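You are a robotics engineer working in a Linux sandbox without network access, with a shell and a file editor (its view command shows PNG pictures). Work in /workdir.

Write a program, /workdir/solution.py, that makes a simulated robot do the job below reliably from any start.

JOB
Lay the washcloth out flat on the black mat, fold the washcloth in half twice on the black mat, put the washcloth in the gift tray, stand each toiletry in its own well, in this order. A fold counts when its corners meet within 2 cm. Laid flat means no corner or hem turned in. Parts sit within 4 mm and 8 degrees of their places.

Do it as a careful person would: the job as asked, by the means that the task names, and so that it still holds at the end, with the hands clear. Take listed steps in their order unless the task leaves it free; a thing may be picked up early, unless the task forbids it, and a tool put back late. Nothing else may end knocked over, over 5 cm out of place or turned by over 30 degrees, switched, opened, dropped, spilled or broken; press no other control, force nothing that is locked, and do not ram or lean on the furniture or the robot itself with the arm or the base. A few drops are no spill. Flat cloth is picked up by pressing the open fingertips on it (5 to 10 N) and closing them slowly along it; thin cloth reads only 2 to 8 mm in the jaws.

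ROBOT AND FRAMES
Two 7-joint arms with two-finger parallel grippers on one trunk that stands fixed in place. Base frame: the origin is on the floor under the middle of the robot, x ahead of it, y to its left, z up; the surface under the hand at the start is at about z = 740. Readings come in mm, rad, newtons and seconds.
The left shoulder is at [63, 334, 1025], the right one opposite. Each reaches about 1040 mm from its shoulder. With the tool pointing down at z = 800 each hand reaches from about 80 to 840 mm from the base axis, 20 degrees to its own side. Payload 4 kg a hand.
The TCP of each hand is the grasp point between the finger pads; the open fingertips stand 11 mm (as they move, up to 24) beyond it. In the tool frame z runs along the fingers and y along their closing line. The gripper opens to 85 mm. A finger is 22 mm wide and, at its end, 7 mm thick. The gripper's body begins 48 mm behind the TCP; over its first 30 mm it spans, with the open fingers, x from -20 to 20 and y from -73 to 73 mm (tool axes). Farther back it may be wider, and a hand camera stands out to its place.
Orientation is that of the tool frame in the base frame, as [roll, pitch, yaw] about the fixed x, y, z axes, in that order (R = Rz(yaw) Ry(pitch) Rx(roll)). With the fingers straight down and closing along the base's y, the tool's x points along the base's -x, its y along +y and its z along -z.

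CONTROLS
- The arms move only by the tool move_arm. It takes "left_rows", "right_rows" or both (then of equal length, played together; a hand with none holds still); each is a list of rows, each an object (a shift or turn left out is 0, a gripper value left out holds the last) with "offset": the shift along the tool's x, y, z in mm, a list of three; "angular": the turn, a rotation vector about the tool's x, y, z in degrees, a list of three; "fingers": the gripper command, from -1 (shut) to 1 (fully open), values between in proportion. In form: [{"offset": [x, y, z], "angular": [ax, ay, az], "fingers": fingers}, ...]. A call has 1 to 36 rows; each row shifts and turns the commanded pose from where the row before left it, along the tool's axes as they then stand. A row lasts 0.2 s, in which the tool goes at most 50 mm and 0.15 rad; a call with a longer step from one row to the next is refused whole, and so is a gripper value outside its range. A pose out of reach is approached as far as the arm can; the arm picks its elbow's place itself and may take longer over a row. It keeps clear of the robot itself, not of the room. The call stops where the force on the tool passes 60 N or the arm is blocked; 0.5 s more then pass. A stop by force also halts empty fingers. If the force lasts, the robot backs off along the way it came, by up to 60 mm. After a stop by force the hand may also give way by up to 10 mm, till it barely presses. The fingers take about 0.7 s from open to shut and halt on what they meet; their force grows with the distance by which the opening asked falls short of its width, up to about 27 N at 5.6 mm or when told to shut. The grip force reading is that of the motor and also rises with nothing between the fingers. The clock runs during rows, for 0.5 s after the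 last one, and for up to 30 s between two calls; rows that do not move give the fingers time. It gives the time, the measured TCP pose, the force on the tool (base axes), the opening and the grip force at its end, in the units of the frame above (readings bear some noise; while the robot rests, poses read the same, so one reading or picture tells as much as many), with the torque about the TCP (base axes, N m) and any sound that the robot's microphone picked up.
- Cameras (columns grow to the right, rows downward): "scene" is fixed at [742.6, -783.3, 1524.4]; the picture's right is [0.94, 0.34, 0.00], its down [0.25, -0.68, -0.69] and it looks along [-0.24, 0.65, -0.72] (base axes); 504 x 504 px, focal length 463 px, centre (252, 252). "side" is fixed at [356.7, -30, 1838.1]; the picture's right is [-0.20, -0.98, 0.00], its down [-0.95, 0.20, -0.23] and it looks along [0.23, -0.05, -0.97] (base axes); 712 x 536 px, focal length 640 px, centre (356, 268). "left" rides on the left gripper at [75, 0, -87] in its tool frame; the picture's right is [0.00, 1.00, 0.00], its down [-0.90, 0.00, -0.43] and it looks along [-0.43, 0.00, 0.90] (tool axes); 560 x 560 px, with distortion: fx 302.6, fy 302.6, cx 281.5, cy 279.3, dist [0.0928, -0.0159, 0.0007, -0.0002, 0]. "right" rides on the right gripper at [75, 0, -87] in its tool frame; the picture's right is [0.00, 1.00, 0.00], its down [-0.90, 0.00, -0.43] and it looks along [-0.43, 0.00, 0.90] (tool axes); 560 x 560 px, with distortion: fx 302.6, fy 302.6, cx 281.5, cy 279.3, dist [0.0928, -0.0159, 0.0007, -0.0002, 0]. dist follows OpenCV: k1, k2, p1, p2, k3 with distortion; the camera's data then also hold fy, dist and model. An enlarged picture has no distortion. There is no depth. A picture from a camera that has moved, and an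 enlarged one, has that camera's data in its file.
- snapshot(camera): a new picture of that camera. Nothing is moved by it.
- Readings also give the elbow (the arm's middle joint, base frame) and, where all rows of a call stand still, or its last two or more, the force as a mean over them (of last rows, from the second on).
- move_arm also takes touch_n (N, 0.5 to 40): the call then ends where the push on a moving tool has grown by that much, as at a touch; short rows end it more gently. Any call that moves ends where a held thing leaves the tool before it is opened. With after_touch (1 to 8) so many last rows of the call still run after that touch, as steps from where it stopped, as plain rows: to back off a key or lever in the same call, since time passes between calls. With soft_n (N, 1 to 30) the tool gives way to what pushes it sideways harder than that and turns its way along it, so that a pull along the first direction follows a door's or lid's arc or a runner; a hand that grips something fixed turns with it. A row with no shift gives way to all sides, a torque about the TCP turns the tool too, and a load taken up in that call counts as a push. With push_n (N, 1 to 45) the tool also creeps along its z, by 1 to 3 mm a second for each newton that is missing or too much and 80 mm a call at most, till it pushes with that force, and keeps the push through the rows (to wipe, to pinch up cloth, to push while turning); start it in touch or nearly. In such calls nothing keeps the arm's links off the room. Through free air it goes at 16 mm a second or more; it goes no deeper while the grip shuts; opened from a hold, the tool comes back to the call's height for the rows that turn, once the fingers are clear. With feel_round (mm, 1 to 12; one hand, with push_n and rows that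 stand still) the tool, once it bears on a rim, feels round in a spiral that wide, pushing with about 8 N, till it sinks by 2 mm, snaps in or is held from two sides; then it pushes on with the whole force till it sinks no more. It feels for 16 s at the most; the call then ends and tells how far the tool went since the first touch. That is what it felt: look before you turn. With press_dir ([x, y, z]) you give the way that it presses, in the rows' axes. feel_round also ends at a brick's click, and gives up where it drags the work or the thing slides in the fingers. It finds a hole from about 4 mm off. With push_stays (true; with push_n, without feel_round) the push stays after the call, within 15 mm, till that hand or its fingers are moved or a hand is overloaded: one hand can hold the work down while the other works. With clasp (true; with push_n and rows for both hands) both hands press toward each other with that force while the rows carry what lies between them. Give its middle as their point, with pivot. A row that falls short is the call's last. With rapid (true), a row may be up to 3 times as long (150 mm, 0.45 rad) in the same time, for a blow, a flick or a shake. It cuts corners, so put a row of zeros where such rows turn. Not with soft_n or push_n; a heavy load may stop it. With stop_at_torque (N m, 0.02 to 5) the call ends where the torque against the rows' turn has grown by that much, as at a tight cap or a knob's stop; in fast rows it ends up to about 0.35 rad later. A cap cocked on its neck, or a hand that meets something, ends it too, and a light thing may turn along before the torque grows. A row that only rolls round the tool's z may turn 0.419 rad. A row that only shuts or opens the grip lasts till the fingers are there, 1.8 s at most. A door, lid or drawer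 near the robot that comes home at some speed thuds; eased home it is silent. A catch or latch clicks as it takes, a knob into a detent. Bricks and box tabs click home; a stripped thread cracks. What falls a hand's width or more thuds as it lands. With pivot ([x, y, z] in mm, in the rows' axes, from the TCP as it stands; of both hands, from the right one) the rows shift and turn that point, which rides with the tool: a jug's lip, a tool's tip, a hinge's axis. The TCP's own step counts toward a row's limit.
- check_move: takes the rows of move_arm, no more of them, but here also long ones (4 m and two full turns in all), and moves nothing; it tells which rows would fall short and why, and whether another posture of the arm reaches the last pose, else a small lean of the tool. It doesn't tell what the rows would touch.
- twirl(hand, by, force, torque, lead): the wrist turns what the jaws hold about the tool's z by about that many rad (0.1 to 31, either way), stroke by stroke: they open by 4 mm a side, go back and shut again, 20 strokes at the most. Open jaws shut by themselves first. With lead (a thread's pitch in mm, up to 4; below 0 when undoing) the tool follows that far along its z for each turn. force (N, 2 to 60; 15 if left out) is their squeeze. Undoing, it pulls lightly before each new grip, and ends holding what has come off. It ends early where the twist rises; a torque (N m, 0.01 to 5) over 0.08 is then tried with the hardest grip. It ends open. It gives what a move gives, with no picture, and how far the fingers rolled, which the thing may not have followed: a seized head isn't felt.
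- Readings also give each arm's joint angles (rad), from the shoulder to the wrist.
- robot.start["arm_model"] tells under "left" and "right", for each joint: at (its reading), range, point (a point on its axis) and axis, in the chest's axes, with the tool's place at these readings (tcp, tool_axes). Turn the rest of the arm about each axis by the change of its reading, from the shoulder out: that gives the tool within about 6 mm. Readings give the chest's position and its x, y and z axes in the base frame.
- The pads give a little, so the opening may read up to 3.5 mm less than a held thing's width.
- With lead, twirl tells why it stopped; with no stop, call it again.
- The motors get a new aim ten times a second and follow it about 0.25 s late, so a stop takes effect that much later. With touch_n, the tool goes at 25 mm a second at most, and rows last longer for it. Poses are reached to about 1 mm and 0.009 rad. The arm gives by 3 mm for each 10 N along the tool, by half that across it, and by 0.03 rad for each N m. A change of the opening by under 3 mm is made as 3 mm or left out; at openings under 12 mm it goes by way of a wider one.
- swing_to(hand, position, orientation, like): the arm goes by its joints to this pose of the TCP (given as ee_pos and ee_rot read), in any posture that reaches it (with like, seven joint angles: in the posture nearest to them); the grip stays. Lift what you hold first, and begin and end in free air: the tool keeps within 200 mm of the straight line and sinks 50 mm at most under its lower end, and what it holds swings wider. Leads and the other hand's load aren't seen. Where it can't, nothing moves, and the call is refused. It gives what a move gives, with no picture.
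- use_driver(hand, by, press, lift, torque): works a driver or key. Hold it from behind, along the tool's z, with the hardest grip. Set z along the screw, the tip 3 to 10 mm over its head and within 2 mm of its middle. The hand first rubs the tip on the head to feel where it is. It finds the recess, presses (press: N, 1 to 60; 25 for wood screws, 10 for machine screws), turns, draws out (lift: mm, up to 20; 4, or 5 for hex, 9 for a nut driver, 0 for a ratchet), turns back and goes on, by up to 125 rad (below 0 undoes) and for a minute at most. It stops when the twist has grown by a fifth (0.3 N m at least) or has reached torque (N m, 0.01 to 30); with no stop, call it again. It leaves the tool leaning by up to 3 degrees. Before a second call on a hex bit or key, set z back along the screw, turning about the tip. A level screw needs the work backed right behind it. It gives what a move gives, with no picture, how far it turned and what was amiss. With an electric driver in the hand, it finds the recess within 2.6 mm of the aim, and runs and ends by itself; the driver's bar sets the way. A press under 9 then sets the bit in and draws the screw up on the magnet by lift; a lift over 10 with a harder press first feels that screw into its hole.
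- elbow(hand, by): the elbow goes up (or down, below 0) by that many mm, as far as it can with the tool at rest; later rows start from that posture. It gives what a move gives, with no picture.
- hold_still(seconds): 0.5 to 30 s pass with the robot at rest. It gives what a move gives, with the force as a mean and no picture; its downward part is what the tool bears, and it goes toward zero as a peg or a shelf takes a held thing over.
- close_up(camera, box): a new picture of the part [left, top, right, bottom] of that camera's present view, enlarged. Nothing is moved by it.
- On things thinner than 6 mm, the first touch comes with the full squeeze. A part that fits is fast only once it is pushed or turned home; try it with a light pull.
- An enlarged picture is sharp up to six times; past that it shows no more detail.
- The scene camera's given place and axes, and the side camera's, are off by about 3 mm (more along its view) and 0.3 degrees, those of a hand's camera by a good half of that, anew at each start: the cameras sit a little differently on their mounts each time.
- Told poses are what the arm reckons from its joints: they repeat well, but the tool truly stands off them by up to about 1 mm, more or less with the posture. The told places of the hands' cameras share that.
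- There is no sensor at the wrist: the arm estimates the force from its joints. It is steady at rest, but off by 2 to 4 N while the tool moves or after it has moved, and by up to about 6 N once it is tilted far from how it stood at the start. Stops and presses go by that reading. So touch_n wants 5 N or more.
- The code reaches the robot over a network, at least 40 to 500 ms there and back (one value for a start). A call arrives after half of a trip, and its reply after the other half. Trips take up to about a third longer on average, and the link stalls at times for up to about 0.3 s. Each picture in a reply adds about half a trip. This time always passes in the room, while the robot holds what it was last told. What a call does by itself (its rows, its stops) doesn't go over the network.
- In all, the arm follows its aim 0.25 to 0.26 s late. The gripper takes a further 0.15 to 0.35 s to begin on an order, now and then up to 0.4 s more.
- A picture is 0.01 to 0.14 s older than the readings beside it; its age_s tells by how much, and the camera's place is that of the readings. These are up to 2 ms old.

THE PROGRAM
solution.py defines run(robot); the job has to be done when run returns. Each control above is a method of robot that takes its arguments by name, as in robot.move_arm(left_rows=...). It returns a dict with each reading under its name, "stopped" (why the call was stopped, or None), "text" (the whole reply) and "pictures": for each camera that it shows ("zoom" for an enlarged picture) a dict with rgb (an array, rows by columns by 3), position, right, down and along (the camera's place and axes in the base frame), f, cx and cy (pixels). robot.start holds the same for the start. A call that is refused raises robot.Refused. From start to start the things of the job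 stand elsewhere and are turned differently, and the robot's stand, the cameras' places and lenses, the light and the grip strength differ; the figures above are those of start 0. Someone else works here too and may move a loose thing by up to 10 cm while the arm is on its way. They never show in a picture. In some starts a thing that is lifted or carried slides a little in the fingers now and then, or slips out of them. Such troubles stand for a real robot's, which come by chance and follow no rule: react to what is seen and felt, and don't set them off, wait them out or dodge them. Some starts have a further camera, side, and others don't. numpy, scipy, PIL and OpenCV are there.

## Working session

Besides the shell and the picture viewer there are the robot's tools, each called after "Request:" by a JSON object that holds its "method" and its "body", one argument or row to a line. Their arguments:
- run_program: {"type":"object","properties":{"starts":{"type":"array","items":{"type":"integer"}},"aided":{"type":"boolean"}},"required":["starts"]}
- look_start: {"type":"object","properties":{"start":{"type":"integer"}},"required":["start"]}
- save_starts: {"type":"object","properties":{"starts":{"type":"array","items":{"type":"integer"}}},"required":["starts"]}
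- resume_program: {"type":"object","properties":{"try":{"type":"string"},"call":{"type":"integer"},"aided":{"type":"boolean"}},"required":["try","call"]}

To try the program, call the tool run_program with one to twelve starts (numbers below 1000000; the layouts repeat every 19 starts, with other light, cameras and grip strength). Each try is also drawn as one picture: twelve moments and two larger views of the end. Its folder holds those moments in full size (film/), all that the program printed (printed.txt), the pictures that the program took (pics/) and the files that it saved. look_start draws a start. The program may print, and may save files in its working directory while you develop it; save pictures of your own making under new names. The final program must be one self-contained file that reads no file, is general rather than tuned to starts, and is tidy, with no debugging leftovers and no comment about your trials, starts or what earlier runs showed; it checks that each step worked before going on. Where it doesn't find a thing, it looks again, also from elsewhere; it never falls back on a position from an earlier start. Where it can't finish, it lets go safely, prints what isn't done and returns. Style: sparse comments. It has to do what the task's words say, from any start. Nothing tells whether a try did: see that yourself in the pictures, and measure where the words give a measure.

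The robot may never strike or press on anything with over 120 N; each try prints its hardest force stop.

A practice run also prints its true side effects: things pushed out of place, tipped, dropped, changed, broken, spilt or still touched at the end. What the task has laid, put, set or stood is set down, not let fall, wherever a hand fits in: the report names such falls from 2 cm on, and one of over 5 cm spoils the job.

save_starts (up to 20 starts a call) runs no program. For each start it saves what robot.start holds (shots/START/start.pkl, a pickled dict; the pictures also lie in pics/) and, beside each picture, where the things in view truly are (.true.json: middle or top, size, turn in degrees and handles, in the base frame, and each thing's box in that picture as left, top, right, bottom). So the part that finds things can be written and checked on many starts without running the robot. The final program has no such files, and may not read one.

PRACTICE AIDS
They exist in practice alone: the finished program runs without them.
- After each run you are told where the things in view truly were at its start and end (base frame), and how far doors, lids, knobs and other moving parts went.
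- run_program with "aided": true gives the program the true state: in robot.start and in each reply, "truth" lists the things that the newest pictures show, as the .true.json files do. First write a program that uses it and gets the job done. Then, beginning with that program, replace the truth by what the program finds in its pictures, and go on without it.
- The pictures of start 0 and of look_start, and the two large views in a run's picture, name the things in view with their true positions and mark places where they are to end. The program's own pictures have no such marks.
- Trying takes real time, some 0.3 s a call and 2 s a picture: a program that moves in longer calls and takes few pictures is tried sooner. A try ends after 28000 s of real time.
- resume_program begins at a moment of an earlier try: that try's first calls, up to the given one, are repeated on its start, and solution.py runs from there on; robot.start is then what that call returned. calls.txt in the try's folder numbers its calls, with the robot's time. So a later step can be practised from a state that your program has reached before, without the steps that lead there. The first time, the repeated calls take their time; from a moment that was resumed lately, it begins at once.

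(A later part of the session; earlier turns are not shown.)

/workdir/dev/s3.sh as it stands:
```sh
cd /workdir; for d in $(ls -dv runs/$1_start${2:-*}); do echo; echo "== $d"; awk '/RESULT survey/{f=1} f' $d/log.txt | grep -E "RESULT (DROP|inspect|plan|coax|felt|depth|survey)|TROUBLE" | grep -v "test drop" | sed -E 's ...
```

Request:
{"method": "run_program", "body": {
  "starts": [93,84,80,82,87,88,89,91,92,94,104,109],
  "aided": true
}}

```text
start 93: the program crashed; ended at 903 s after 481 calls; force stops 0; side effects: none; picture: runs/036_start93/film.png
truly, at the start (base frame, mm): washcloth middle [471.0, 199.0, 765.0], its own corners [[484.0, 272.0, 747.0], [421.0, 198.0, 745.0], [475.0, 59.0, 745.0], [526.0, 265.0, 745.0]], 30% lying open; black mat top [451.0, 180.0, 742.0], turned -90.0 degrees; gift tray top [386.0, -140.0, 746.0], turned -90.0 degrees; toner bottle middle [611.0, -224.0, 785.0], turned 88.0 degrees; cream jar middle [655.0, -354.0, 760.0], turned -11.0 degrees; soap carton middle [311.0, -393.0, 765.0], turned 78.0 degrees; serum bottle middle [584.0, -332.0, 778.0], turned -8.0 degrees; balm stick middle [323.0, -301.0, 771.0], turned -100.0 degrees; leaflet middle [750.0, 51.0, 873.0], turned -95.0 degrees; purple colour pan middle [396.0, -470.0, 744.0], turned -103.0 degrees; gold grid middle [546.0, -455.0, 744.0], turned -87.0 degrees; pink colour pan middle [316.0, -470.0, 744.0], turned -96.0 degrees; gift tray middle [426.0, -140.0, 758.0], turned -90.0 degrees; cream colour pan middle [436.0, -535.0, 744.0], turned -81.0 degrees; blue colour pan middle [376.0, -535.0, 744.0], turned -103.0 degrees; brown colour pan middle [316.0, -535.0, 744.0], turned -93.0 degrees
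truly, at the end (base frame, mm): washcloth middle [471.0, 199.0, 765.0], its own corners [[484.0, 272.0, 747.0], [421.0, 198.0, 745.0], [475.0, 59.0, 745.0], [526.0, 265.0, 745.0]], 30% lying open; black mat top [451.0, 180.0, 742.0], turned -90.0 degrees; gift tray top [386.0, -140.0, 746.0], turned -90.0 degrees; toner bottle middle [518.0, -60.0, 803.0], turned -135.0 degrees; cream jar middle [518.0, -108.0, 778.0], turned -135.0 degrees; soap carton middle [546.0, -318.0, 752.0], turned -30.0 degrees; serum bottle middle [517.0, -191.0, 796.0], turned -130.0 degrees; balm stick middle [518.0, -224.0, 789.0], turned 171.0 degrees; gold grid middle [546.0, -455.0, 744.0], turned -87.0 degrees; gift tray middle [426.0, -140.0, 758.0], turned -90.0 degrees; purple colour pan middle [396.0, -470.0, 744.0], turned -103.0 degrees; cream colour pan middle [436.0, -535.0, 744.0], turned -81.0 degrees; blue colour pan middle [376.0, -535.0, 744.0], turned -103.0 degrees; pink colour pan middle [316.0, -470.0, 744.0], turned -96.0 degrees; brown colour pan middle [316.0, -535.0, 744.0], turned -93.0 degrees; palette lid middle [581.0, -670.0, 839.0], turned to 112.0 degrees (shut 0.0, open 112.0)
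truly, parts that move: palette lid turns from 0 (shut) to 112 (open) degrees: 112 at the start, 112 to 112 on the way, 112 at the end
Traceback (most recent call last):
  File "solution.py", line 2159, in run
    packer.pack()
    ~~~~~~~~~~~^^
  File "solution.py", line 2018, in pack
    self.stand_up(name)
    ~~~~~~~~~~~~~^^^^^^
  File "solution.py", line 2005, in stand_up
    self.shift(thing, *plan)
    ~~~~~~~~~~^^^^^^^^^^^^^^
  File "solution.py", line 1967, in shift
    self.grip(name, width)
    ~~~~~~~~~^^^^^^^^^^^^^
  File "solution.py", line 1781, in grip
    self.rig.fingers([HAND], 0)
    ~~~~~~~~~~~~~~~~^^^^^^^^^^^
  File "solution.py", line 282, in fingers
    self.call('move_arm', **{hand + '_rows': [{'fingers': 2 * opening / OPEN - 1}] for hand in hands})
    ~~~~~~~~~^^^^^^^^^^^^^^^^^^^^^^^^^^^^^^^^^^^^^^^^^^^^^^^^^^^^^^^^^^^^^^^^^^^^^^^^^^^^^^^^^^^^^^^^^
  File "solution.py", line 2182, in call
    if self.state['t'] > 900: raise RuntimeError('time cap')
                              ^^^^^^^^^^^^^^^^^^^^^^^^^^^^^^
RuntimeError: time cap

start 84: the program ran to its end; ended at 602 s after 365 calls; force stops 0; side effects: none; picture: runs/036_start84/film.png
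truly, at the start (base frame, mm): washcloth middle [484.0, 289.0, 764.0], its own corners [[480.0, 367.0, 747.0], [429.0, 281.0, 745.0], [505.0, 151.0, 745.0], [536.0, 363.0, 747.0]], 32% lying open; black mat top [451.0, 230.0, 742.0], turned -90.0 degrees; gift tray top [386.0, -90.0, 746.0], turned -90.0 degrees; toner bottle middle [467.0, -268.0, 785.0], turned 56.0 degrees; cream jar middle [404.0, -242.0, 760.0], turned -92.0 degrees; soap carton middle [531.0, -282.0, 765.0], turned -87.0 degrees; serum bottle middle [326.0, -232.0, 778.0], turned 111.0 degrees; balm stick middle [258.0, -150.0, 771.0], turned -139.0 degrees; gift tray middle [426.0, -90.0, 758.0], turned -90.0 degrees; gold grid middle [546.0, -405.0, 744.0], turned -87.0 degrees; purple colour pan middle [396.0, -420.0, 744.0], turned -103.0 degrees; cream colour pan middle [436.0, -485.0, 744.0], turned -81.0 degrees; pink colour pan middle [316.0, -420.0, 744.0], turned -96.0 degrees; leaflet middle [781.0, -19.0, 873.0], turned -81.0 degrees; blue colour pan middle [376.0, -485.0, 744.0], turned -103.0 degrees; palette lid middle [581.0, -620.0, 839.0], turned to 112.0 degrees (shut 0.0, open 112.0)
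truly, at the end (base frame, mm): washcloth middle [484.0, 289.0, 764.0], its own corners [[480.0, 367.0, 747.0], [429.0, 281.0, 745.0], [505.0, 151.0, 745.0], [536.0, 363.0, 747.0]], 32% lying open; black mat top [451.0, 230.0, 742.0], turned -90.0 degrees; gift tray top [386.0, -90.0, 746.0], turned -90.0 degrees; toner bottle middle [518.0, -11.0, 803.0], turned -51.0 degrees; cream jar middle [518.0, -60.0, 778.0], turned -152.0 degrees; soap carton middle [517.0, -105.0, 783.0], turned 90.0 degrees; serum bottle middle [518.0, -142.0, 796.0], turned -180.0 degrees; balm stick middle [518.0, -176.0, 789.0], turned -161.0 degrees; gift tray middle [426.0, -90.0, 758.0], turned -90.0 degrees; leaflet middle [781.0, -19.0, 873.0], turned -81.0 degrees; gold grid middle [547.0, -412.0, 744.0], turned -86.0 degrees
truly, parts that move: palette lid turns from 0 (shut) to 112 (open) degrees: 112 at the start, 112 to 112 on the way, 112 at the end

start 80: the program ran to its end; ended at 721 s after 467 calls; force stops 0; side effects: none; picture: runs/036_start80/film.png
truly, at the start (base frame, mm): washcloth middle [543.0, 120.0, 767.0], its own corners [[548.0, 188.0, 748.0], [500.0, 108.0, 745.0], [576.0, -11.0, 745.0], [590.0, 196.0, 746.0]], 29% lying open; black mat top [601.0, 130.0, 742.0], turned -90.0 degrees; gift tray top [536.0, -190.0, 746.0], turned -90.0 degrees; toner bottle middle [692.0, -367.0, 785.0], turned 46.0 degrees; cream jar middle [582.0, -338.0, 760.0], turned 86.0 degrees; soap carton middle [812.0, -321.0, 765.0], turned 13.0 degrees; serum bottle middle [587.0, -419.0, 778.0], turned 28.0 degrees; balm stick middle [502.0, -416.0, 771.0], turned 26.0 degrees; pink colour pan middle [466.0, -520.0, 744.0], turned -96.0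 degrees; purple colour pan middle [546.0, -520.0, 744.0], turned -103.0 degrees; gift tray middle [576.0, -190.0, 758.0], turned -90.0 degrees; brown colour pan middle [466.0, -585.0, 744.0], turned -93.0 degrees; blue colour pan middle [526.0, -585.0, 744.0], turned -103.0 degrees
truly, at the end (base frame, mm): washcloth middle [543.0, 120.0, 767.0], its own corners [[548.0, 188.0, 748.0], [500.0, 108.0, 745.0], [576.0, -11.0, 745.0], [590.0, 196.0, 746.0]], 29% lying open; black mat top [601.0, 130.0, 742.0], turned -90.0 degrees; gift tray top [535.0, -190.0, 746.0], turned -90.0 degrees; toner bottle middle [667.0, -111.0, 803.0], turned 105.0 degrees; cream jar middle [666.0, -159.0, 778.0], turned -63.0 degrees; soap carton middle [667.0, -204.0, 783.0], turned -90.0 degrees; serum bottle middle [666.0, -241.0, 796.0], turned -13.0 degrees; balm stick middle [666.0, -276.0, 789.0], turned -113.0 degrees; gift tray middle [575.0, -190.0, 758.0], turned -90.0 degrees; leaflet middle [918.0, -20.0, 873.0], turned -92.0 degrees; gold grid middle [696.0, -505.0, 744.0], turned -87.0 degrees
truly, parts that move: palette lid turns from 0 (shut) to 112 (open) degrees: 112 at the start, 112 to 112 on the way, 112 at the end

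start 82: the program ran to its end; ended at 475 s after 289 calls; force stops 0; side effects: none; picture: runs/036_start82/film.png
truly, at the start (base frame, mm): washcloth middle [517.0, 175.0, 765.0], its own corners [[487.0, 243.0, 748.0], [474.0, 145.0, 745.0], [593.0, 60.0, 745.0], [543.0, 271.0, 745.0]], 31% lying open; black mat top [551.0, 180.0, 742.0], turned -90.0 degrees; gift tray top [486.0, -140.0, 746.0], turned -90.0 degrees; toner bottle middle [581.0, -292.0, 785.0], turned -157.0 degrees; cream jar middle [390.0, -376.0, 760.0], turned -79.0 degrees; soap carton middle [516.0, -365.0, 765.0], turned 160.0 degrees; serum bottle middle [731.0, -243.0, 778.0], turned 65.0 degrees; balm stick middle [736.0, -365.0, 771.0], turned 5.0 degrees; gift tray middle [526.0, -140.0, 758.0], turned -90.0 degrees; purple colour pan middle [496.0, -470.0, 744.0], turned -103.0 degrees; pink colour pan middle [416.0, -470.0, 744.0], turned -96.0 degrees; gold grid middle [646.0, -455.0, 744.0], turned -87.0 degrees; blue colour pan middle [476.0, -535.0, 744.0], turned -103.0 degrees; brown colour pan middle [416.0, -535.0, 744.0], turned -93.0 degrees; cream colour pan middle [536.0, -535.0, 744.0], turned -81.0 degrees; leaflet middle [900.0, 45.0, 873.0], turned -86.0 degrees
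truly, at the end (base frame, mm): washcloth middle [517.0, 175.0, 765.0], its own corners [[487.0, 243.0, 748.0], [474.0, 145.0, 745.0], [593.0, 60.0, 745.0], [543.0, 271.0, 745.0]], 31% lying open; black mat top [551.0, 180.0, 742.0], turned -90.0 degrees; gift tray top [486.0, -140.0, 746.0], turned -90.0 degrees; toner bottle middle [618.0, -59.0, 803.0], turned 87.0 degrees; cream jar middle [619.0, -108.0, 778.0], turned 9.0 degrees; soap carton middle [619.0, -153.0, 783.0], turned -90.0 degrees; serum bottle middle [618.0, -191.0, 796.0], turned 110.0 degrees; balm stick middle [618.0, -224.0, 789.0], turned 65.0 degrees; gift tray middle [526.0, -140.0, 758.0], turned -90.0 degrees; leaflet middle [900.0, 45.0, 873.0], turned -86.0 degrees; gold grid middle [646.0, -455.0, 744.0], turned -87.0 degrees
truly, parts that move: palette lid turns from 0 (shut) to 112 (open) degrees: 112 at the start, 112 to 112 on the way, 112 at the end

start 87: the program ran to its end; ended at 381 s after 251 calls; force stops 0; side effects: none; picture: runs/036_start87/film.png
truly, at the start (base frame, mm): washcloth middle [546.0, 161.0, 765.0], its own corners [[563.0, 232.0, 748.0], [495.0, 165.0, 745.0], [532.0, 24.0, 745.0], [614.0, 220.0, 746.0]], 31% lying open; black mat top [551.0, 180.0, 742.0], turned -90.0 degrees; gift tray top [486.0, -140.0, 746.0], turned -90.0 degrees; toner bottle middle [668.0, -350.0, 785.0], turned -41.0 degrees; cream jar middle [537.0, -410.0, 760.0], turned 15.0 degrees; soap carton middle [795.0, -312.0, 765.0], turned -154.0 degrees; serum bottle middle [507.0, -302.0, 778.0], turned -76.0 degrees; balm stick middle [579.0, -328.0, 771.0], turned -25.0 degrees; gift tray middle [526.0, -140.0, 758.0], turned -90.0 degrees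; leaflet middle [861.0, -3.0, 873.0], turned -98.0 degrees; purple colour pan middle [496.0, -470.0, 744.0], turned -103.0 degrees; pink colour pan middle [416.0, -470.0, 744.0], turned -96.0 degrees; gold grid middle [646.0, -455.0, 744.0], turned -87.0 degrees; blue colour pan middle [476.0, -535.0, 744.0], turned -103.0 degrees; cream colour pan middle [536.0, -535.0, 744.0], turned -81.0 degrees; brown colour pan middle [416.0, -535.0, 744.0], turned -93.0 degrees
truly, at the end (base frame, mm): washcloth middle [546.0, 161.0, 765.0], its own corners [[563.0, 232.0, 748.0], [495.0, 165.0, 745.0], [532.0, 24.0, 745.0], [614.0, 220.0, 746.0]], 31% lying open; black mat top [551.0, 180.0, 742.0], turned -90.0 degrees; gift tray top [485.0, -140.0, 746.0], turned -90.0 degrees; toner bottle middle [617.0, -62.0, 803.0], turned 72.0 degrees; cream jar middle [617.0, -111.0, 778.0], turned -136.0 degrees; soap carton middle [616.0, -156.0, 783.0], turned 90.0 degrees; serum bottle middle [616.0, -192.0, 796.0], turned -92.0 degrees; balm stick middle [616.0, -226.0, 789.0], turned -25.0 degrees; gift tray middle [525.0, -140.0, 758.0], turned -90.0 degrees; leaflet middle [861.0, -3.0, 873.0], turned -98.0 degrees; gold grid middle [646.0, -455.0, 744.0], turned -87.0 degrees
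truly, parts that move: palette lid turns from 0 (shut) to 112 (open) degrees: 112 at the start, 112 to 112 on the way, 112 at the end

start 88: the program ran to its end; ended at 379 s after 219 calls; force stops 0; side effects: none; picture: runs/036_start88/film.png
truly, at the start (base frame, mm): washcloth middle [496.0, 231.0, 766.0], its own corners [[491.0, 296.0, 749.0], [452.0, 204.0, 745.0], [568.0, 100.0, 745.0], [510.0, 297.0, 745.0]], 30% lying open; gift tray top [436.0, -90.0, 746.0], turned -90.0 degrees; toner bottle middle [654.0, -234.0, 785.0], turned -76.0 degrees; cream jar middle [342.0, -345.0, 760.0], turned 162.0 degrees; soap carton middle [365.0, -278.0, 765.0], turned 175.0 degrees; serum bottle middle [483.0, -346.0, 778.0], turned -171.0 degrees; balm stick middle [704.0, -277.0, 771.0], turned -173.0 degrees; purple colour pan middle [446.0, -420.0, 744.0], turned -103.0 degrees; gift tray middle [476.0, -90.0, 758.0], turned -90.0 degrees; pink colour pan middle [366.0, -420.0, 744.0], turned -96.0 degrees; gold grid middle [596.0, -405.0, 744.0], turned -87.0 degrees; leaflet middle [810.0, 90.0, 873.0], turned -103.0 degrees; cream colour pan middle [486.0, -485.0, 744.0], turned -81.0 degrees; blue colour pan middle [426.0, -485.0, 744.0], turned -103.0 degrees; brown colour pan middle [366.0, -485.0, 744.0], turned -93.0 degrees; palette lid middle [631.0, -620.0, 839.0], turned to 112.0 degrees (shut 0.0, open 112.0)
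truly, at the end (base frame, mm): washcloth middle [496.0, 231.0, 766.0], its own corners [[491.0, 296.0, 749.0], [452.0, 204.0, 745.0], [568.0, 100.0, 745.0], [510.0, 297.0, 745.0]], 30% lying open; black mat top [501.0, 230.0, 742.0], turned -90.0 degrees; gift tray top [436.0, -91.0, 746.0], turned -90.0 degrees; toner bottle middle [568.0, -11.0, 803.0], turned -76.0 degrees; cream jar middle [568.0, -60.0, 778.0], turned 41.0 degrees; soap carton middle [568.0, -105.0, 783.0], turned 90.0 degrees; serum bottle middle [567.0, -142.0, 796.0], turned -171.0 degrees; balm stick middle [567.0, -176.0, 789.0], turned 97.0 degrees; gift tray middle [476.0, -91.0, 758.0], turned -90.0 degrees; leaflet middle [810.0, 90.0, 873.0], turned -103.0 degrees; gold grid middle [596.0, -405.0, 744.0], turned -87.0 degrees
truly, parts that move: palette lid turns from 0 (shut) to 112 (open) degrees: 112 at the start, 112 to 112 on the way, 112 at the end

start 89: the program ran to its end; ended at 810 s after 518 calls; force stops 0; side effects: none; picture: runs/036_start89/film.png
truly, at the start (base frame, mm): washcloth middle [527.0, 83.0, 765.0], its own corners [[548.0, 150.0, 749.0], [473.0, 90.0, 745.0], [506.0, -52.0, 745.0], [588.0, 136.0, 745.0]], 30% lying open; black mat top [551.0, 80.0, 742.0], turned -90.0 degrees; gift tray top [486.0, -240.0, 746.0], turned -90.0 degrees; toner bottle middle [719.0, -391.0, 785.0], turned 165.0 degrees; cream jar middle [406.0, -381.0, 760.0], turned 0.0 degrees; soap carton middle [536.0, -396.0, 765.0], turned 154.0 degrees; serum bottle middle [395.0, -460.0, 778.0], turned 139.0 degrees; balm stick middle [666.0, -399.0, 771.0], turned -68.0 degrees; purple colour pan middle [496.0, -570.0, 744.0], turned -103.0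 degrees; cream colour pan middle [536.0, -635.0, 744.0], turned -81.0 degrees; blue colour pan middle [476.0, -635.0, 744.0], turned -103.0 degrees; pink colour pan middle [416.0, -570.0, 744.0], turned -96.0 degrees; gold grid middle [646.0, -555.0, 744.0], turned -87.0 degrees; brown colour pan middle [416.0, -635.0, 744.0], turned -93.0 degrees; palette lid middle [681.0, -770.0, 839.0], turned to 112.0 degrees (shut 0.0, open 112.0); palette case middle [572.0, -770.0, 754.0], turned -90.0 degrees
truly, at the end (base frame, mm): washcloth middle [527.0, 83.0, 765.0], its own corners [[548.0, 150.0, 749.0], [473.0, 90.0, 745.0], [506.0, -52.0, 745.0], [588.0, 136.0, 745.0]], 30% lying open; black mat top [551.0, 80.0, 742.0], turned -90.0 degrees; gift tray top [486.0, -240.0, 746.0], turned -90.0 degrees; toner bottle middle [617.0, -160.0, 803.0], turned -134.0 degrees; cream jar middle [618.0, -208.0, 778.0], turned 68.0 degrees; soap carton middle [617.0, -253.0, 783.0], turned 90.0 degrees; serum bottle middle [618.0, -290.0, 796.0], turned 139.0 degrees; balm stick middle [618.0, -324.0, 789.0], turned 161.0 degrees; gift tray middle [526.0, -240.0, 758.0], turned -90.0 degrees; leaflet middle [884.0, -22.0, 873.0], turned -92.0 degrees; gold grid middle [646.0, -555.0, 744.0], turned -87.0 degrees
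truly, parts that move: palette lid turns from 0 (shut) to 112 (open) degrees: 112 at the start, 112 to 112 on the way, 112 at the end

start 91: the program ran to its end; ended at 415 s after 270 calls; force stops 0; side effects: none; picture: runs/036_start91/film.png
truly, at the start (base frame, mm): washcloth middle [514.0, 306.0, 764.0], its own corners [[512.0, 381.0, 748.0], [460.0, 298.0, 745.0], [538.0, 168.0, 745.0], [569.0, 381.0, 747.0]], 32% lying open; black mat top [501.0, 280.0, 742.0], turned -90.0 degrees; gift tray top [436.0, -40.0, 746.0], turned -90.0 degrees; toner bottle middle [561.0, -239.0, 785.0], turned -69.0 degrees; cream jar middle [398.0, -201.0, 760.0], turned -83.0 degrees; soap carton middle [474.0, -202.0, 765.0], turned 62.0 degrees; serum bottle middle [790.0, -124.0, 778.0], turned 140.0 degrees; balm stick middle [367.0, -278.0, 771.0], turned -120.0 degrees; gift tray middle [476.0, -40.0, 758.0], turned -90.0 degrees; gold grid middle [596.0, -355.0, 744.0], turned -87.0 degrees; purple colour pan middle [446.0, -370.0, 744.0], turned -103.0 degrees; pink colour pan middle [366.0, -370.0, 744.0], turned -96.0 degrees; leaflet middle [837.0, 132.0, 873.0], turned -90.0 degrees; cream colour pan middle [486.0, -435.0, 744.0], turned -81.0 degrees; blue colour pan middle [426.0, -435.0, 744.0], turned -103.0 degrees; brown colour pan middle [366.0, -435.0, 744.0], turned -93.0 degrees
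truly, at the end (base frame, mm): washcloth middle [514.0, 306.0, 764.0], its own corners [[512.0, 381.0, 748.0], [460.0, 298.0, 745.0], [538.0, 168.0, 745.0], [569.0, 381.0, 747.0]], 32% lying open; black mat top [501.0, 280.0, 742.0], turned -90.0 degrees; gift tray top [435.0, -40.0, 746.0], turned -90.0 degrees; toner bottle middle [567.0, 40.0, 803.0], turned -69.0 degrees; cream jar middle [567.0, -9.0, 778.0], turned 117.0 degrees; soap carton middle [567.0, -54.0, 783.0], turned 90.0 degrees; serum bottle middle [567.0, -90.0, 796.0], turned -116.0 degrees; balm stick middle [567.0, -126.0, 789.0], turned -14.0 degrees; gift tray middle [475.0, -40.0, 758.0], turned -90.0 degrees; leaflet middle [839.0, 138.0, 873.0], turned -89.0 degrees; gold grid middle [596.0, -355.0, 744.0], turned -87.0 degrees
truly, parts that move: palette lid turns from 0 (shut) to 112 (open) degrees: 112 at the start, 112 to 112 on the way, 112 at the end

start 92: the program ran to its end; ended at 181 s after 118 calls; force stops 0; side effects: none; picture: runs/036_start92/film.png
truly, at the start (base frame, mm): washcloth middle [538.0, 110.0, 765.0], its own corners [[527.0, 176.0, 747.0], [492.0, 84.0, 745.0], [613.0, -20.0, 745.0], [547.0, 189.0, 745.0]], 32% lying open; black mat top [551.0, 130.0, 742.0], turned -90.0 degrees; gift tray top [486.0, -190.0, 746.0], turned -90.0 degrees; toner bottle middle [771.0, -260.0, 785.0], turned -130.0 degrees; cream jar middle [495.0, -401.0, 760.0], turned 81.0 degrees; soap carton middle [386.0, -418.0, 765.0], turned 99.0 degrees; serum bottle middle [394.0, -328.0, 778.0], turned -29.0 degrees; balm stick middle [495.0, -324.0, 771.0], turned -157.0 degrees; purple colour pan middle [496.0, -520.0, 744.0], turned -103.0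 degrees; gift tray middle [526.0, -190.0, 758.0], turned -90.0 degrees; pink colour pan middle [416.0, -520.0, 744.0], turned -96.0 degrees; gold grid middle [646.0, -505.0, 744.0], turned -87.0 degrees; cream colour pan middle [536.0, -585.0, 744.0], turned -81.0 degrees; blue colour pan middle [476.0, -585.0, 744.0], turned -103.0 degrees; brown colour pan middle [416.0, -585.0, 744.0], turned -93.0 degrees; leaflet middle [858.0, 12.0, 873.0], turned -100.0 degrees
truly, at the end (base frame, mm): washcloth middle [538.0, 110.0, 765.0], its own corners [[527.0, 176.0, 747.0], [492.0, 84.0, 745.0], [613.0, -20.0, 745.0], [547.0, 189.0, 745.0]], 32% lying open; gift tray top [486.0, -190.0, 746.0], turned -90.0 degrees; toner bottle middle [618.0, -111.0, 803.0], turned -85.0 degrees; cream jar middle [619.0, -159.0, 778.0], turned 81.0 degrees; soap carton middle [618.0, -204.0, 783.0], turned 90.0 degrees; serum bottle middle [618.0, -241.0, 796.0], turned -29.0 degrees; balm stick middle [618.0, -276.0, 789.0], turned -156.0 degrees; gift tray middle [526.0, -190.0, 758.0], turned -90.0 degrees; leaflet middle [858.0, 12.0, 873.0], turned -100.0 degrees; gold grid middle [646.0, -505.0, 744.0], turned -87.0 degrees
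truly, parts that move: palette lid turns from 0 (shut) to 112 (open) degrees: 112 at the start, 112 to 112 on the way, 112 at the end

start 94: the program ran to its end; ended at 641 s after 393 calls; force stops 0; side effects: none; picture: runs/036_start94/film.png
truly, at the start (base frame, mm): washcloth middle [534.0, 263.0, 765.0], its own corners [[516.0, 331.0, 749.0], [484.0, 236.0, 745.0], [597.0, 136.0, 745.0], [567.0, 349.0, 747.0]], 32% lying open; black mat top [551.0, 230.0, 742.0], turned -90.0 degrees; gift tray top [486.0, -90.0, 746.0], turned -90.0 degrees; toner bottle middle [786.0, -234.0, 785.0], turned -65.0 degrees; cream jar middle [815.0, -311.0, 760.0], turned -129.0 degrees; soap carton middle [636.0, -281.0, 765.0], turned 126.0 degrees; serum bottle middle [537.0, -354.0, 778.0], turned 2.0 degrees; balm stick middle [394.0, -300.0, 771.0], turned -176.0 degrees; gift tray middle [526.0, -90.0, 758.0], turned -90.0 degrees; purple colour pan middle [496.0, -420.0, 744.0], turned -103.0 degrees; pink colour pan middle [416.0, -420.0, 744.0], turned -96.0 degrees; gold grid middle [646.0, -405.0, 744.0], turned -87.0 degrees; blue colour pan middle [476.0, -485.0, 744.0], turned -103.0 degrees; cream colour pan middle [536.0, -485.0, 744.0], turned -81.0 degrees; brown colour pan middle [416.0, -485.0, 744.0], turned -93.0 degrees
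truly, at the end (base frame, mm): washcloth middle [534.0, 263.0, 765.0], its own corners [[516.0, 331.0, 749.0], [484.0, 236.0, 745.0], [597.0, 136.0, 745.0], [567.0, 349.0, 747.0]], 32% lying open; black mat top [551.0, 230.0, 742.0], turned -90.0 degrees; gift tray top [486.0, -90.0, 746.0], turned -90.0 degrees; toner bottle middle [618.0, -10.0, 803.0], turned 42.0 degrees; cream jar middle [618.0, -59.0, 778.0], turned -9.0 degrees; soap carton middle [619.0, -103.0, 783.0], turned 90.0 degrees; serum bottle middle [618.0, -141.0, 796.0], turned -140.0 degrees; balm stick middle [618.0, -175.0, 789.0], turned -173.0 degrees; gift tray middle [526.0, -90.0, 758.0], turned -90.0 degrees; leaflet middle [886.0, 173.0, 873.0], turned -82.0 degrees; gold grid middle [646.0, -405.0, 744.0], turned -87.0 degrees
truly, parts that move: palette lid turns from 0 (shut) to 112 (open) degrees: 112 at the start, 112 to 112 on the way, 112 at the end

start 104: the program ran to its end; ended at 557 s after 386 calls; force stops 0; side effects: none; picture: runs/036_start104/film.png
truly, at the start (base frame, mm): washcloth middle [415.0, 148.0, 765.0], its own corners [[424.0, 221.0, 747.0], [366.0, 146.0, 745.0], [422.0, 9.0, 745.0], [471.0, 216.0, 746.0]], 30% lying open; black mat top [401.0, 130.0, 742.0], turned -90.0 degrees; gift tray top [336.0, -190.0, 746.0], turned -90.0 degrees; toner bottle middle [516.0, -361.0, 785.0], turned 14.0 degrees; cream jar middle [597.0, -346.0, 760.0], turned 91.0 degrees; soap carton middle [428.0, -331.0, 765.0], turned 112.0 degrees; serum bottle middle [291.0, -330.0, 778.0], turned 180.0 degrees; balm stick middle [205.0, -227.0, 771.0], turned -97.0 degrees; leaflet middle [739.0, -102.0, 873.0], turned -88.0 degrees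; gold grid middle [496.0, -505.0, 744.0], turned -87.0 degrees; purple colour pan middle [346.0, -520.0, 744.0], turned -103.0 degrees; cream colour pan middle [386.0, -585.0, 744.0], turned -81.0 degrees; palette lid middle [531.0, -720.0, 839.0], turned to 112.0 degrees (shut 0.0, open 112.0); blue colour pan middle [326.0, -585.0, 744.0], turned -103.0 degrees; pink colour pan middle [266.0, -520.0, 744.0], turned -96.0 degrees; gift tray middle [376.0, -190.0, 758.0], turned -90.0 degrees
truly, at the end (base frame, mm): washcloth middle [415.0, 148.0, 765.0], its own corners [[424.0, 221.0, 747.0], [366.0, 146.0, 745.0], [422.0, 9.0, 745.0], [471.0, 216.0, 746.0]], 30% lying open; black mat top [401.0, 130.0, 742.0], turned -90.0 degrees; gift tray top [336.0, -189.0, 746.0], turned -90.0 degrees; toner bottle middle [468.0, -110.0, 803.0], turned 14.0 degrees; cream jar middle [468.0, -158.0, 778.0], turned 176.0 degrees; soap carton middle [468.0, -204.0, 783.0], turned 90.0 degrees; serum bottle middle [467.0, -240.0, 796.0], turned -12.0 degrees; balm stick middle [467.0, -274.0, 789.0], turned 48.0 degrees; gift tray middle [376.0, -189.0, 758.0], turned -90.0 degrees; leaflet middle [769.0, -103.0, 873.0], turned -83.0 degrees; gold grid middle [496.0, -505.0, 744.0], turned -87.0 degrees
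truly, parts that move: palette lid turns from 0 (shut) to 112 (open) degrees: 112 at the start, 112 to 112 on the way, 112 at the end

start 109: the program crashed; ended at 906 s after 418 calls; force stops 0; side effects: gift balm on the floor; picture: runs/036_start109/film.png
truly, at the start (base frame, mm): washcloth middle [628.0, 76.0, 766.0], its own corners [[604.0, 143.0, 747.0], [590.0, 44.0, 745.0], [702.0, -38.0, 745.0], [647.0, 160.0, 745.0]], 29% lying open; black mat top [651.0, 30.0, 742.0], turned -90.0 degrees; gift tray top [586.0, -290.0, 746.0], turned -90.0 degrees; toner bottle middle [814.0, -437.0, 785.0], turned 176.0 degrees; cream jar middle [531.0, -436.0, 760.0], turned 12.0 degrees; soap carton middle [607.0, -533.0, 765.0], turned 80.0 degrees; serum bottle middle [682.0, -447.0, 778.0], turned -49.0 degrees; balm stick middle [530.0, -523.0, 771.0], turned 48.0 degrees; pink colour pan middle [516.0, -620.0, 744.0], turned -96.0 degrees; purple colour pan middle [596.0, -620.0, 744.0], turned -103.0 degrees; brown colour pan middle [516.0, -685.0, 744.0], turned -93.0 degrees; blue colour pan middle [576.0, -685.0, 744.0], turned -103.0 degrees; gift tray middle [626.0, -290.0, 758.0], turned -90.0 degrees
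truly, at the end (base frame, mm): washcloth middle [628.0, 76.0, 766.0], its own corners [[604.0, 143.0, 747.0], [590.0, 44.0, 745.0], [702.0, -38.0, 745.0], [647.0, 160.0, 745.0]], 29% lying open; black mat top [651.0, 30.0, 742.0], turned -90.0 degrees; gift tray top [586.0, -290.0, 746.0], turned -90.0 degrees; toner bottle middle [718.0, -211.0, 803.0], turned 154.0 degrees; cream jar middle [719.0, -259.0, 778.0], turned 12.0 degrees; soap carton middle [718.0, -305.0, 783.0], turned -90.0 degrees; serum bottle middle [718.0, -342.0, 796.0], turned -47.0 degrees; balm stick middle [448.0, -462.0, 9.0], turned -72.0 degrees; gift tray middle [626.0, -290.0, 758.0], turned -90.0 degrees
truly, parts that move: palette lid turns from 0 (shut) to 112 (open) degrees: 112 at the start, 112 to 112 on the way, 112 at the end
Traceback (most recent call last):
  File "solution.py", line 2159, in run
    packer.pack()
    ~~~~~~~~~~~^^
  File "solution.py", line 2015, in pack
    self.survey()
    ~~~~~~~~~~~^^
  File "solution.py", line 1695, in survey
    view = self.look(self.tray.spot(*target, TABLE), self.tray.spot(*eye, TABLE + 440))
  File "solution.py", line 1616, in look
    return self.rig.snap(HAND)
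           ~~~~~~~~~~~~~^^^^^^
  File "solution.py", line 339, in snap
    return self.corrected(hand, self.call('snapshot', camera=hand)['pictures'][hand])
                                ~~~~~~~~~^^^^^^^^^^^^^^^^^^^^^^^^^
  File "solution.py", line 2182, in call
    if self.state['t'] > 900: raise RuntimeError('time cap')
                              ^^^^^^^^^^^^^^^^^^^^^^^^^^^^^^
RuntimeError: time cap
```

```bash
cd /workdir; sh dev/s3.sh 036 '*' 1500
```

```text
== runs/036_start80
sv2|DROPPED toner ([104,-52,792],90)|sv2|I tone [681,-242,790] t89 t90|plan 40|I tone [695,-363,785] t0 t0|in-tone|!cream slipped out of the fingers|sv2|DROPPED soap ([199,-162,764],90)|sv2|DROPPED serum ([34,-188,753],90)|sv2|DROPPED balm ([112,-197,749],90)|sv2|I crea [558,-333,760] t0 t0|DROPPED cream ([21,-161,760],0)|sv2|I soap [775,-351,765] t90 t90|plan 39|I soap [476,-431,765] t90 t90|plan 60|!soap slipped out of the fingers|sv2|I seru [627,-381,752] t89 t90|plan 10|I seru [558,-421,752] t89 t90|plan 30|!serum is not held squarely|sv2|I balm [687,-386,749] t89 t90|plan 29|I balm [696,-366,771] t0 t0|in-balm|I crea [596,-350,760] t0 t0|in-crea|I soap [474,-428,765] t89 t90|plan 69|I soap [483,-426,765] t0 t0|in-soap|I seru [534,-357,752] t89 t90|plan 267|I seru [554,-367,778] t0 t0|in-seru|

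== runs/036_start82
sv2|DROPPED toner ([95,67,791],93)|sv2|I tone [621,-70,790] t92 t93|plan 15|I tone [646,-316,756] t89 t90|plan 48|I tone [646,-316,785] t0 t0|in-tone|DROPPED cream ([95,-15,791],42)|sv2|I crea [622,-153,790] t42 t42|plan 101|I crea [646,-316,760] t0 t0|in-crea|DROPPED soap ([79,-208,752],90)|sv2|in-seru|in-balm|I soap [606,-346,752] t90 t90|plan 113|I soap [507,-373,765] t0 t0|in-soap|

== runs/036_start84
sv2|DROPPED toner ([145,-148,756],90)|sv2|DROPPED cream ([63,-160,760],0)|sv2|I soap [535,-325,752] t90 err [0,-0,-4] t80|plan 0|!soap could not be stood up|sv2|DROPPED serum ([31,-125,771],56)|sv2|DROPPED balm ([-122,-142,749],90)|sv2|I tone [570,-237,756] t89 t90|plan 12|I tone [335,-324,785] t0 t0|in-tone|I crea [490,-249,760] t0 t0|in-crea|I soap [535,-325,752] t90 err [0,-0,-4] t80|plan 47|I soap [547,-269,765] t0 t0|in-soap|I seru [457,-216,770] t55 t56|plan 200|I seru [544,-267,778] t0 t0|in-seru|I balm [303,-232,749] t89 t90|plan 8|I balm [545,-268,749] t89 t90|plan 83|I balm [545,-267,771] t0 t0|in-balm|

== runs/036_start87
sv2|DROPPED toner ([168,-179,785],0)|sv2|DROPPED cream ([96,-30,796],0)|sv2|I crea [621,-173,795] t0 t0|plan 1885|I crea [503,-374,760] t0 t0|in-crea|DROPPED soap ([118,-24,801],0)|sv2|I soap [643,-167,799] t0 t0|plan 723|I soap [502,-376,765] t0 t0|in-soap|in-seru|in-balm|I tone [693,-325,785] t0 t0|in-tone|

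== runs/036_start88
sv2|in-tone|DROPPED cream ([35,-191,760],0)|sv2|in-soap|in-seru|DROPPED balm ([99,-153,749],90)|sv2|I crea [510,-281,760] t0 t0|in-crea|I balm [574,-244,749] t89 t90|plan 16|I balm [594,-266,749] t89 t90|plan 86|I balm [594,-265,771] t0 t0|in-balm|

== runs/036_start89
sv3|in-tone|DROPPED cream ([-95,-184,761],90)|sv2|DROPPED soap ([26,-222,752],90)|sv2|in-seru|DROPPED balm ([138,-149,749],90)|sv2|I crea [429,-423,761] t89 t90|plan 0|!cream could not be stood up|sv2|I soap [552,-462,752] t90 t90|plan 111|I soap [551,-461,752] t90 t90|plan 131|I soap [503,-474,765] t0 t0|in-soap|I balm [663,-389,749] t89 t90|plan 85|I balm [646,-417,749] t89 t90|plan 197|I balm [646,-418,771] t0 t0|in-balm|!cream gone|sv2|I crea [429,-424,760] t0 t90|!cream gone|sv2|!cream gone|sv2|I crea [429,-424,761] t89 t90|plan 109|I crea [436,-428,769] t45 err [7,-4,8] t90|plan 90|I crea [419,-401,761] t89 err [-23,15,0] t90|plan 112|!cream gone|sv2|I crea [444,-417,762] t98 t90|plan 73|!cream gone|sv5|!cream gone|sv2|I crea [449,-423,768] t55 err [5,-3,7] t90|plan 94|I crea [449,-431,761] t89 t90|plan 145|I crea [504,-474,760] t0 t0|in-crea|

== runs/036_start91
sv2|in-tone|DROPPED cream ([46,-127,760],0)|sv2|DROPPED soap ([11,-230,752],90)|sv2|in-seru|DROPPED balm ([-22,-177,749],90)|sv2|I crea [521,-168,760] t0 t0|in-crea|I soap [486,-270,752] t89 t90|plan 25|I soap [524,-217,752] t90 t90|plan 72|I soap [523,-218,765] t0 t0|in-soap|I balm [453,-218,749] t89 t90|plan 59|I balm [524,-217,771] t0 t0|in-balm|

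== runs/036_start92
sv2|in-tone|in-crea|in-soap|in-seru|in-balm|

== runs/036_start93
sv2|DROPPED toner ([113,66,821],0)|sv2|I tone [538,-72,820] t0 t0|plan 2882|I tone [478,-317,785] t0 t0|in-tone|DROPPED cream ([170,-151,760],0)|sv2|DROPPED soap ([100,-185,752],90)|sv2|DROPPED serum ([111,-121,776],40)|sv2|in-balm|I crea [598,-291,760] t0 t0|!cream slipped out of the fingers|sv2|I soap [526,-344,752] t89 t90|plan 0|!soap could not be stood up|sv2|I seru [541,-272,767] t60 t60|plan 27|I seru [407,-318,778] t0 t0|in-seru|I crea [629,-276,760] t0 t0|in-crea|I soap [526,-344,752] t89 t90|plan 83|I soap [546,-318,752] t90 t90|plan 101|!soap slipped out of the fingers|sv2|I soap [582,-301,752] t90 t90|plan 64|coaxed|I soap [515,-297,752] t90 t90|plan 64|I soap [548,-317,752] t90 t90|plan 80|!soap slipped out of the fingers|sv2|I soap [530,-300,752] t89 t90|plan 64|I soap [547,-316,752] t90 t90|plan 80|!soap slipped out of the fingers|sv2|I soap [553,-298,752] t89 t90|plan 64|I soap [546,-317,752] t90 t90|plan 80|

== runs/036_start94
sv2|DROPPED toner ([356,-121,756],90)|sv2|DROPPED cream ([253,-209,760],0)|sv2|DROPPED soap ([162,-152,764],90)|sv2|DROPPED serum ([89,-83,788],90)|sv2|I seru [614,-173,786] t89 t90|plan 160|I seru [574,-268,778] t0 t0|in-seru|in-balm|I tone [880,-210,756] t89 t90|plan 16|!toner slipped out of the fingers|sv2|I crea [778,-299,760] t0 t0|in-crea|I soap [687,-243,765] t90 t90|plan 183|!soap slipped out of the fingers|sv2|I tone [880,-205,756] t89 t90|plan 16|I tone [507,-270,756] t89 t90|plan 174|I tone [507,-269,785] t0 t0|in-tone|I soap [651,-267,752] t90 t90|plan 102|I soap [576,-266,752] t90 t90|plan 104|I soap [506,-268,765] t0 t0|in-soap|

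== runs/036_start104
sv2|in-tone|DROPPED cream ([117,-103,796],0)|sv2|I crea [494,-292,794] t0 t0|plan 1367|I crea [356,-423,760] t0 t0|in-crea|DROPPED soap ([108,-180,752],90)|sv2|DROPPED serum ([-70,-152,753],90)|sv2|DROPPED balm ([-178,-217,749],90)|sv2|I soap [486,-370,752] t90 t90|plan 13|I soap [638,-423,765] t0 t0|in-soap|I seru [307,-340,752] t89 t90|plan 5|I seru [499,-366,752] t89 t90|plan 70|I seru [500,-364,778] t0 t0|in-seru|I balm [200,-406,749] t89 t90|plan 3|I balm [637,-423,749] t89 t90|plan 68|I balm [644,-424,749] t89 t90|plan 94|I balm [566,-366,771] t0 t0|in-balm|

== runs/036_start109
sv2|DROPPED toner ([168,-95,785],0)|sv2|in-crea|!soap slipped out of the fingers|sv9|in-seru|I tone [794,-383,785] t0 t0|in-tone|I soap [542,-524,765] t90 t90|plan 113|I soap [542,-523,765] t89 t90|plan 206|I soap [542,-523,765] t0 t0|in-soap|sv9|sv9|sv9|sv9|sv9|sv9|sv9|sv9|
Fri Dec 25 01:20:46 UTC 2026
```

```bash
cd /workdir; grep -n -B8 -A3 -E "TROUBLE.*(slipped)" runs/036_start109/log.txt | cut -c1-260; echo; grep -n -B7 -E "TROUBLE.*soap.*(slipped)" runs/036_start93/log.txt | grep -v close | cut -c1-230; echo;  grep -n -B7 -E "TROUBLE.*(slipped)" runs/036_start94/log.txt runs/036_start80/log.txt -h | grep -v close | cut -c1-230
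```

```text
124-THING spot soap [607.3, -532.8, 765.0] tilt 0 q 0.97 0.97 err [0.3, 0.2, 0.0] tilt 0
125-#73 move_ t=115.0 r=208 | R [606.1,-532.5,799.2] F[-0.4,-1.4,0.3] w64.6 g0
126-#74 close
127-THING spot soap [607.3, -532.8, 765.0] tilt 0 q 0.98 0.98 err [0.3, 0.2, 0.0] tilt 0
128-#75 move_ t=117.2 r=212 | R [606.4,-532.6,799.9] F[-0.5,-1.3,0.0] w48.0 g29 | soap [606,-533,765,0] in[0.5,0.3,34.9]
129-#76 move_ t=118.0 r=213 | R [607.3,-532.2,811.1] F[-0.6,-1.3,-2.5] w48.0 g28 | soap [607,-532,777,0] in[-0.1,0.3,34.1]
130-#77 move_ t=119.6 r=215 | R [606.0,-532.7,892.6] F[0.4,-1.1,-1.8] w37.1 g0 | soap [537,-523,766,85] | balm [405,-510,740,110]
131-   >> stopped in row 5 (right hand): the held thing left the tool
132:TROUBLE the soap carton slipped out of the fingers
133-#78 move_ t=121.0 r=217 | R [606.1,-532.4,892.7] F[0.5,-1.1,-1.8] w51.5 g0 | soap [542,-524,764,90] | balm [448,-463,9,90]
134-   >> heard: thud, thud
135-#79 move_ t=122.0 r=219 | R [606.4,-532.6,929.1] F[-1.0,-1.2,-1.7] w51.5 g0 | balm [448,-462,9,90]

530-#327 move_ t=624.6 r=933 | R [546.9,-326.7,810.7] F[0.3,-1.2,2.1] w60.4 g0
531-#328 move_ t=627.5 r=936 | R [546.1,-327.9,766.1] F[-2.7,-0.4,1.5] w60.4 g0
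532-#329 move_ t=629.6 r=939 | R [546.1,-327.8,766.5] F[-2.9,-0.8,1.0] w48.0 g43
533-#330 move_ t=631.0 r=941 | R [545.6,-327.1,788.5] F[-1.3,0.0,-0.5] w48.0 g42 | soap [545,-317,774,90] in[1.5,0.6,17.6]
534-#331 move_ t=633.3 r=944 | R [546.0,-328.3,898.5] F[-1.1,-0.9,-0.4] w48.0 g43 | soap [546,-318,884,90] in[1.4,-0.1,17.7]
535-#332 move_ t=637.1 r=950 | R [552.1,-329.8,898.9] F[-0.8,0.1,1.4] w14.4 g2 | crea [518,-108,778,0] | soap [582,-301,752,90] | balm [518,-224,789,0]
536-   >> stopped in row 15 (right hand): the held thing left the tool
537:TROUBLE the soap carton slipped out of the fingers
--
626-#390 move_ t=743.0 r=1091 | R [556.0,-322.1,811.8] F[0.0,-0.6,2.8] w60.4 g0
627-#391 move_ t=745.7 r=1094 | R [555.8,-322.5,765.1] F[-0.2,-2.6,3.2] w60.4 g0
628-#392 move_ t=748.0 r=1096 | R [556.0,-322.5,765.5] F[-0.4,-2.6,3.4] w48.0 g42 | soap [548,-318,752,90] in[1.7,0.1,16.2]
629-#393 move_ t=749.2 r=1098 | R [556.5,-321.4,787.7] F[1.0,-1.4,0.2] w48.0 g42 | soap [548,-317,774,90] in[1.5,0.4,16.6]
630-#394 move_ t=751.7 r=1101 | R [555.3,-323.3,899.9] F[-0.7,-1.6,2.2] w36.8 g0 | soap [529,-301,754,94]
631-   >> heard: thud
632-   >> stopped in row 7 (right hand): the held thing left the tool
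633:TROUBLE the soap carton slipped out of the fingers
--
697-#435 move_ t=819.7 r=1189 | R [555.0,-321.3,811.1] F[-1.1,0.0,3.1] w60.4 g0
698-#436 move_ t=822.3 r=1191 | R [554.8,-320.2,765.5] F[0.3,-1.0,2.2] w60.4 g0
699-#437 move_ t=824.5 r=1193 | R [555.0,-320.1,766.1] F[0.4,-0.9,2.2] w48.0 g43 | soap [547,-315,752,90] in[1.7,-0.3,16.9]
700-#438 move_ t=825.9 r=1196 | R [555.2,-320.2,788.0] F[-1.1,-1.1,0.8] w48.0 g43 | soap [547,-316,774,90] in[1.9,0.5,16.6]
701-#439 move_ t=828.7 r=1199 | R [554.0,-320.2,899.9] F[-0.7,-2.4,2.1] w36.8 g0 | soap [554,-300,753,91]
702-   >> heard: thud
703-   >> stopped in row 7 (right hand): the held thing left the tool
704:TROUBLE the soap carton slipped out of the fingers

334-#196 move_ t=315.1 r=515 | R [873.1,-203.5,811.7] F[0.4,0.2,-1.7] w44.5 g0
335-#197 move_ t=317.7 r=517 | R [872.6,-203.4,768.2] F[1.2,1.3,-1.2] w44.5 g0
336-#198 move_ t=319.2 r=519 | R [872.5,-203.6,767.9] F[1.1,1.0,-1.2] w32.0 g26 | tone [881,-210,756,90] in[0.5,-1.2,15.9]
337-#199 move_ t=320.4 r=521 | R [872.1,-203.6,790.4] F[1.5,0.1,-2.8] w32.0 g26 | tone [881,-210,778,90] in[0.4,-1.5,16.5]
338-#200 move_ t=323.1 r=526 | R [872.0,-203.3,898.6] F[1.8,-0.3,-0.4] w0.0 g20 | tone [882,-205,756,90]
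339-   >> heard: thud
340-   >> stopped in row 7 (right hand): the held thing left the tool
341:TROUBLE the toner bottle slipped out of the fingers
--
417-#246 move_ t=399.1 r=646 | R [690.8,-256.6,820.0] F[1.7,2.1,1.7] w35.8 g0
418-#247 move_ t=401.6 r=649 | R [689.6,-256.3,775.1] F[1.6,2.1,2.3] w35.8 g0
419-#248 move_ t=402.8 r=651 | R [689.6,-256.4,775.1] F[1.6,2.0,2.8] w24.0 g26 | soap [687,-242,764,90] in[0.8,0.4,18.3]
420-#249 move_ t=403.9 r=652 | R [688.9,-254.9,796.8] F[1.0,2.6,0.3] w24.0 g26 | soap [687,-241,785,90] in[-0.1,1.0,18.3]
421-#250 move_ t=405.8 r=655 | R [689.5,-257.8,898.7] F[2.1,1.9,-0.3] w24.0 g26 | soap [687,-243,888,90] in[1.3,0.5,18.4]
422-#251 move_ t=408.8 r=661 | R [668.8,-267.5,898.5] F[2.5,2.4,0.6] w0.0 g20 | soap [652,-267,752,90]
423-   >> stopped in row 12 (right hand): the held thing left the tool
424:TROUBLE the soap carton slipped out of the fingers
--
156-#96 move_ t=169.8 r=296 | R [581.2,-337.2,783.5] F[0.5,-0.9,2.1] w58.3 g0
158-THING spot crea [581.4, -337.0, 760.0] tilt 0 q 0.57 0.96 err [-0.6, 1.0, 0.0] tilt 0
159-#98 move_ t=172.0 r=300 | R [581.6,-337.1,784.0] F[-0.1,-0.7,3.9] w42.0 g32 | crea [581,-338,760,0] in[0.9,0.5,24.0]
160-#99 move_ t=172.8 r=301 | R [581.5,-337.7,795.0] F[0.5,-2.0,-1.4] w42.0 g32 | crea [581,-339,771,0] in[1.3,0.4,24.0]
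161-#100 move_ t=174.4 r=304 | R [582.2,-336.8,837.1] F[0.2,-0.9,0.8] w25.2 g2 | crea [559,-334,760,0]
162-   >> stopped in row 3 (right hand): the held thing left the tool
163:TROUBLE the cream jar slipped out of the fingers
--
418-THING spot soap [476.9, -431.7, 765.0] tilt 90 q 0.90 0.96 err [0.9, -1.7, 1.0] tilt 90
419-#249 move_ t=400.2 r=669 | R [481.6,-439.0,822.6] F[0.7,-1.3,0.5] w36.0 g0
420-#250 move_ t=402.7 r=672 | R [481.1,-439.7,777.5] F[1.1,-0.9,1.0] w36.0 g0
421-#251 move_ t=403.9 r=674 | R [481.1,-439.7,777.9] F[0.8,-0.9,2.0] w24.0 g32 | soap [475,-431,764,90] in[-0.7,0.9,17.5]
422-#252 move_ t=404.9 r=676 | R [481.2,-440.0,799.8] F[-1.1,-3.0,-0.1] w24.0 g6 | soap [475,-430,764,90] in[10.8,0.4,36.1]
423-#253 move_ t=405.9 r=678 | R [481.1,-438.8,839.1] F[1.2,-4.0,-0.4] w0.0 g26
424-   >> stopped in row 3 (right hand): the held thing left the tool
425:TROUBLE the soap carton slipped out of the fingers
```

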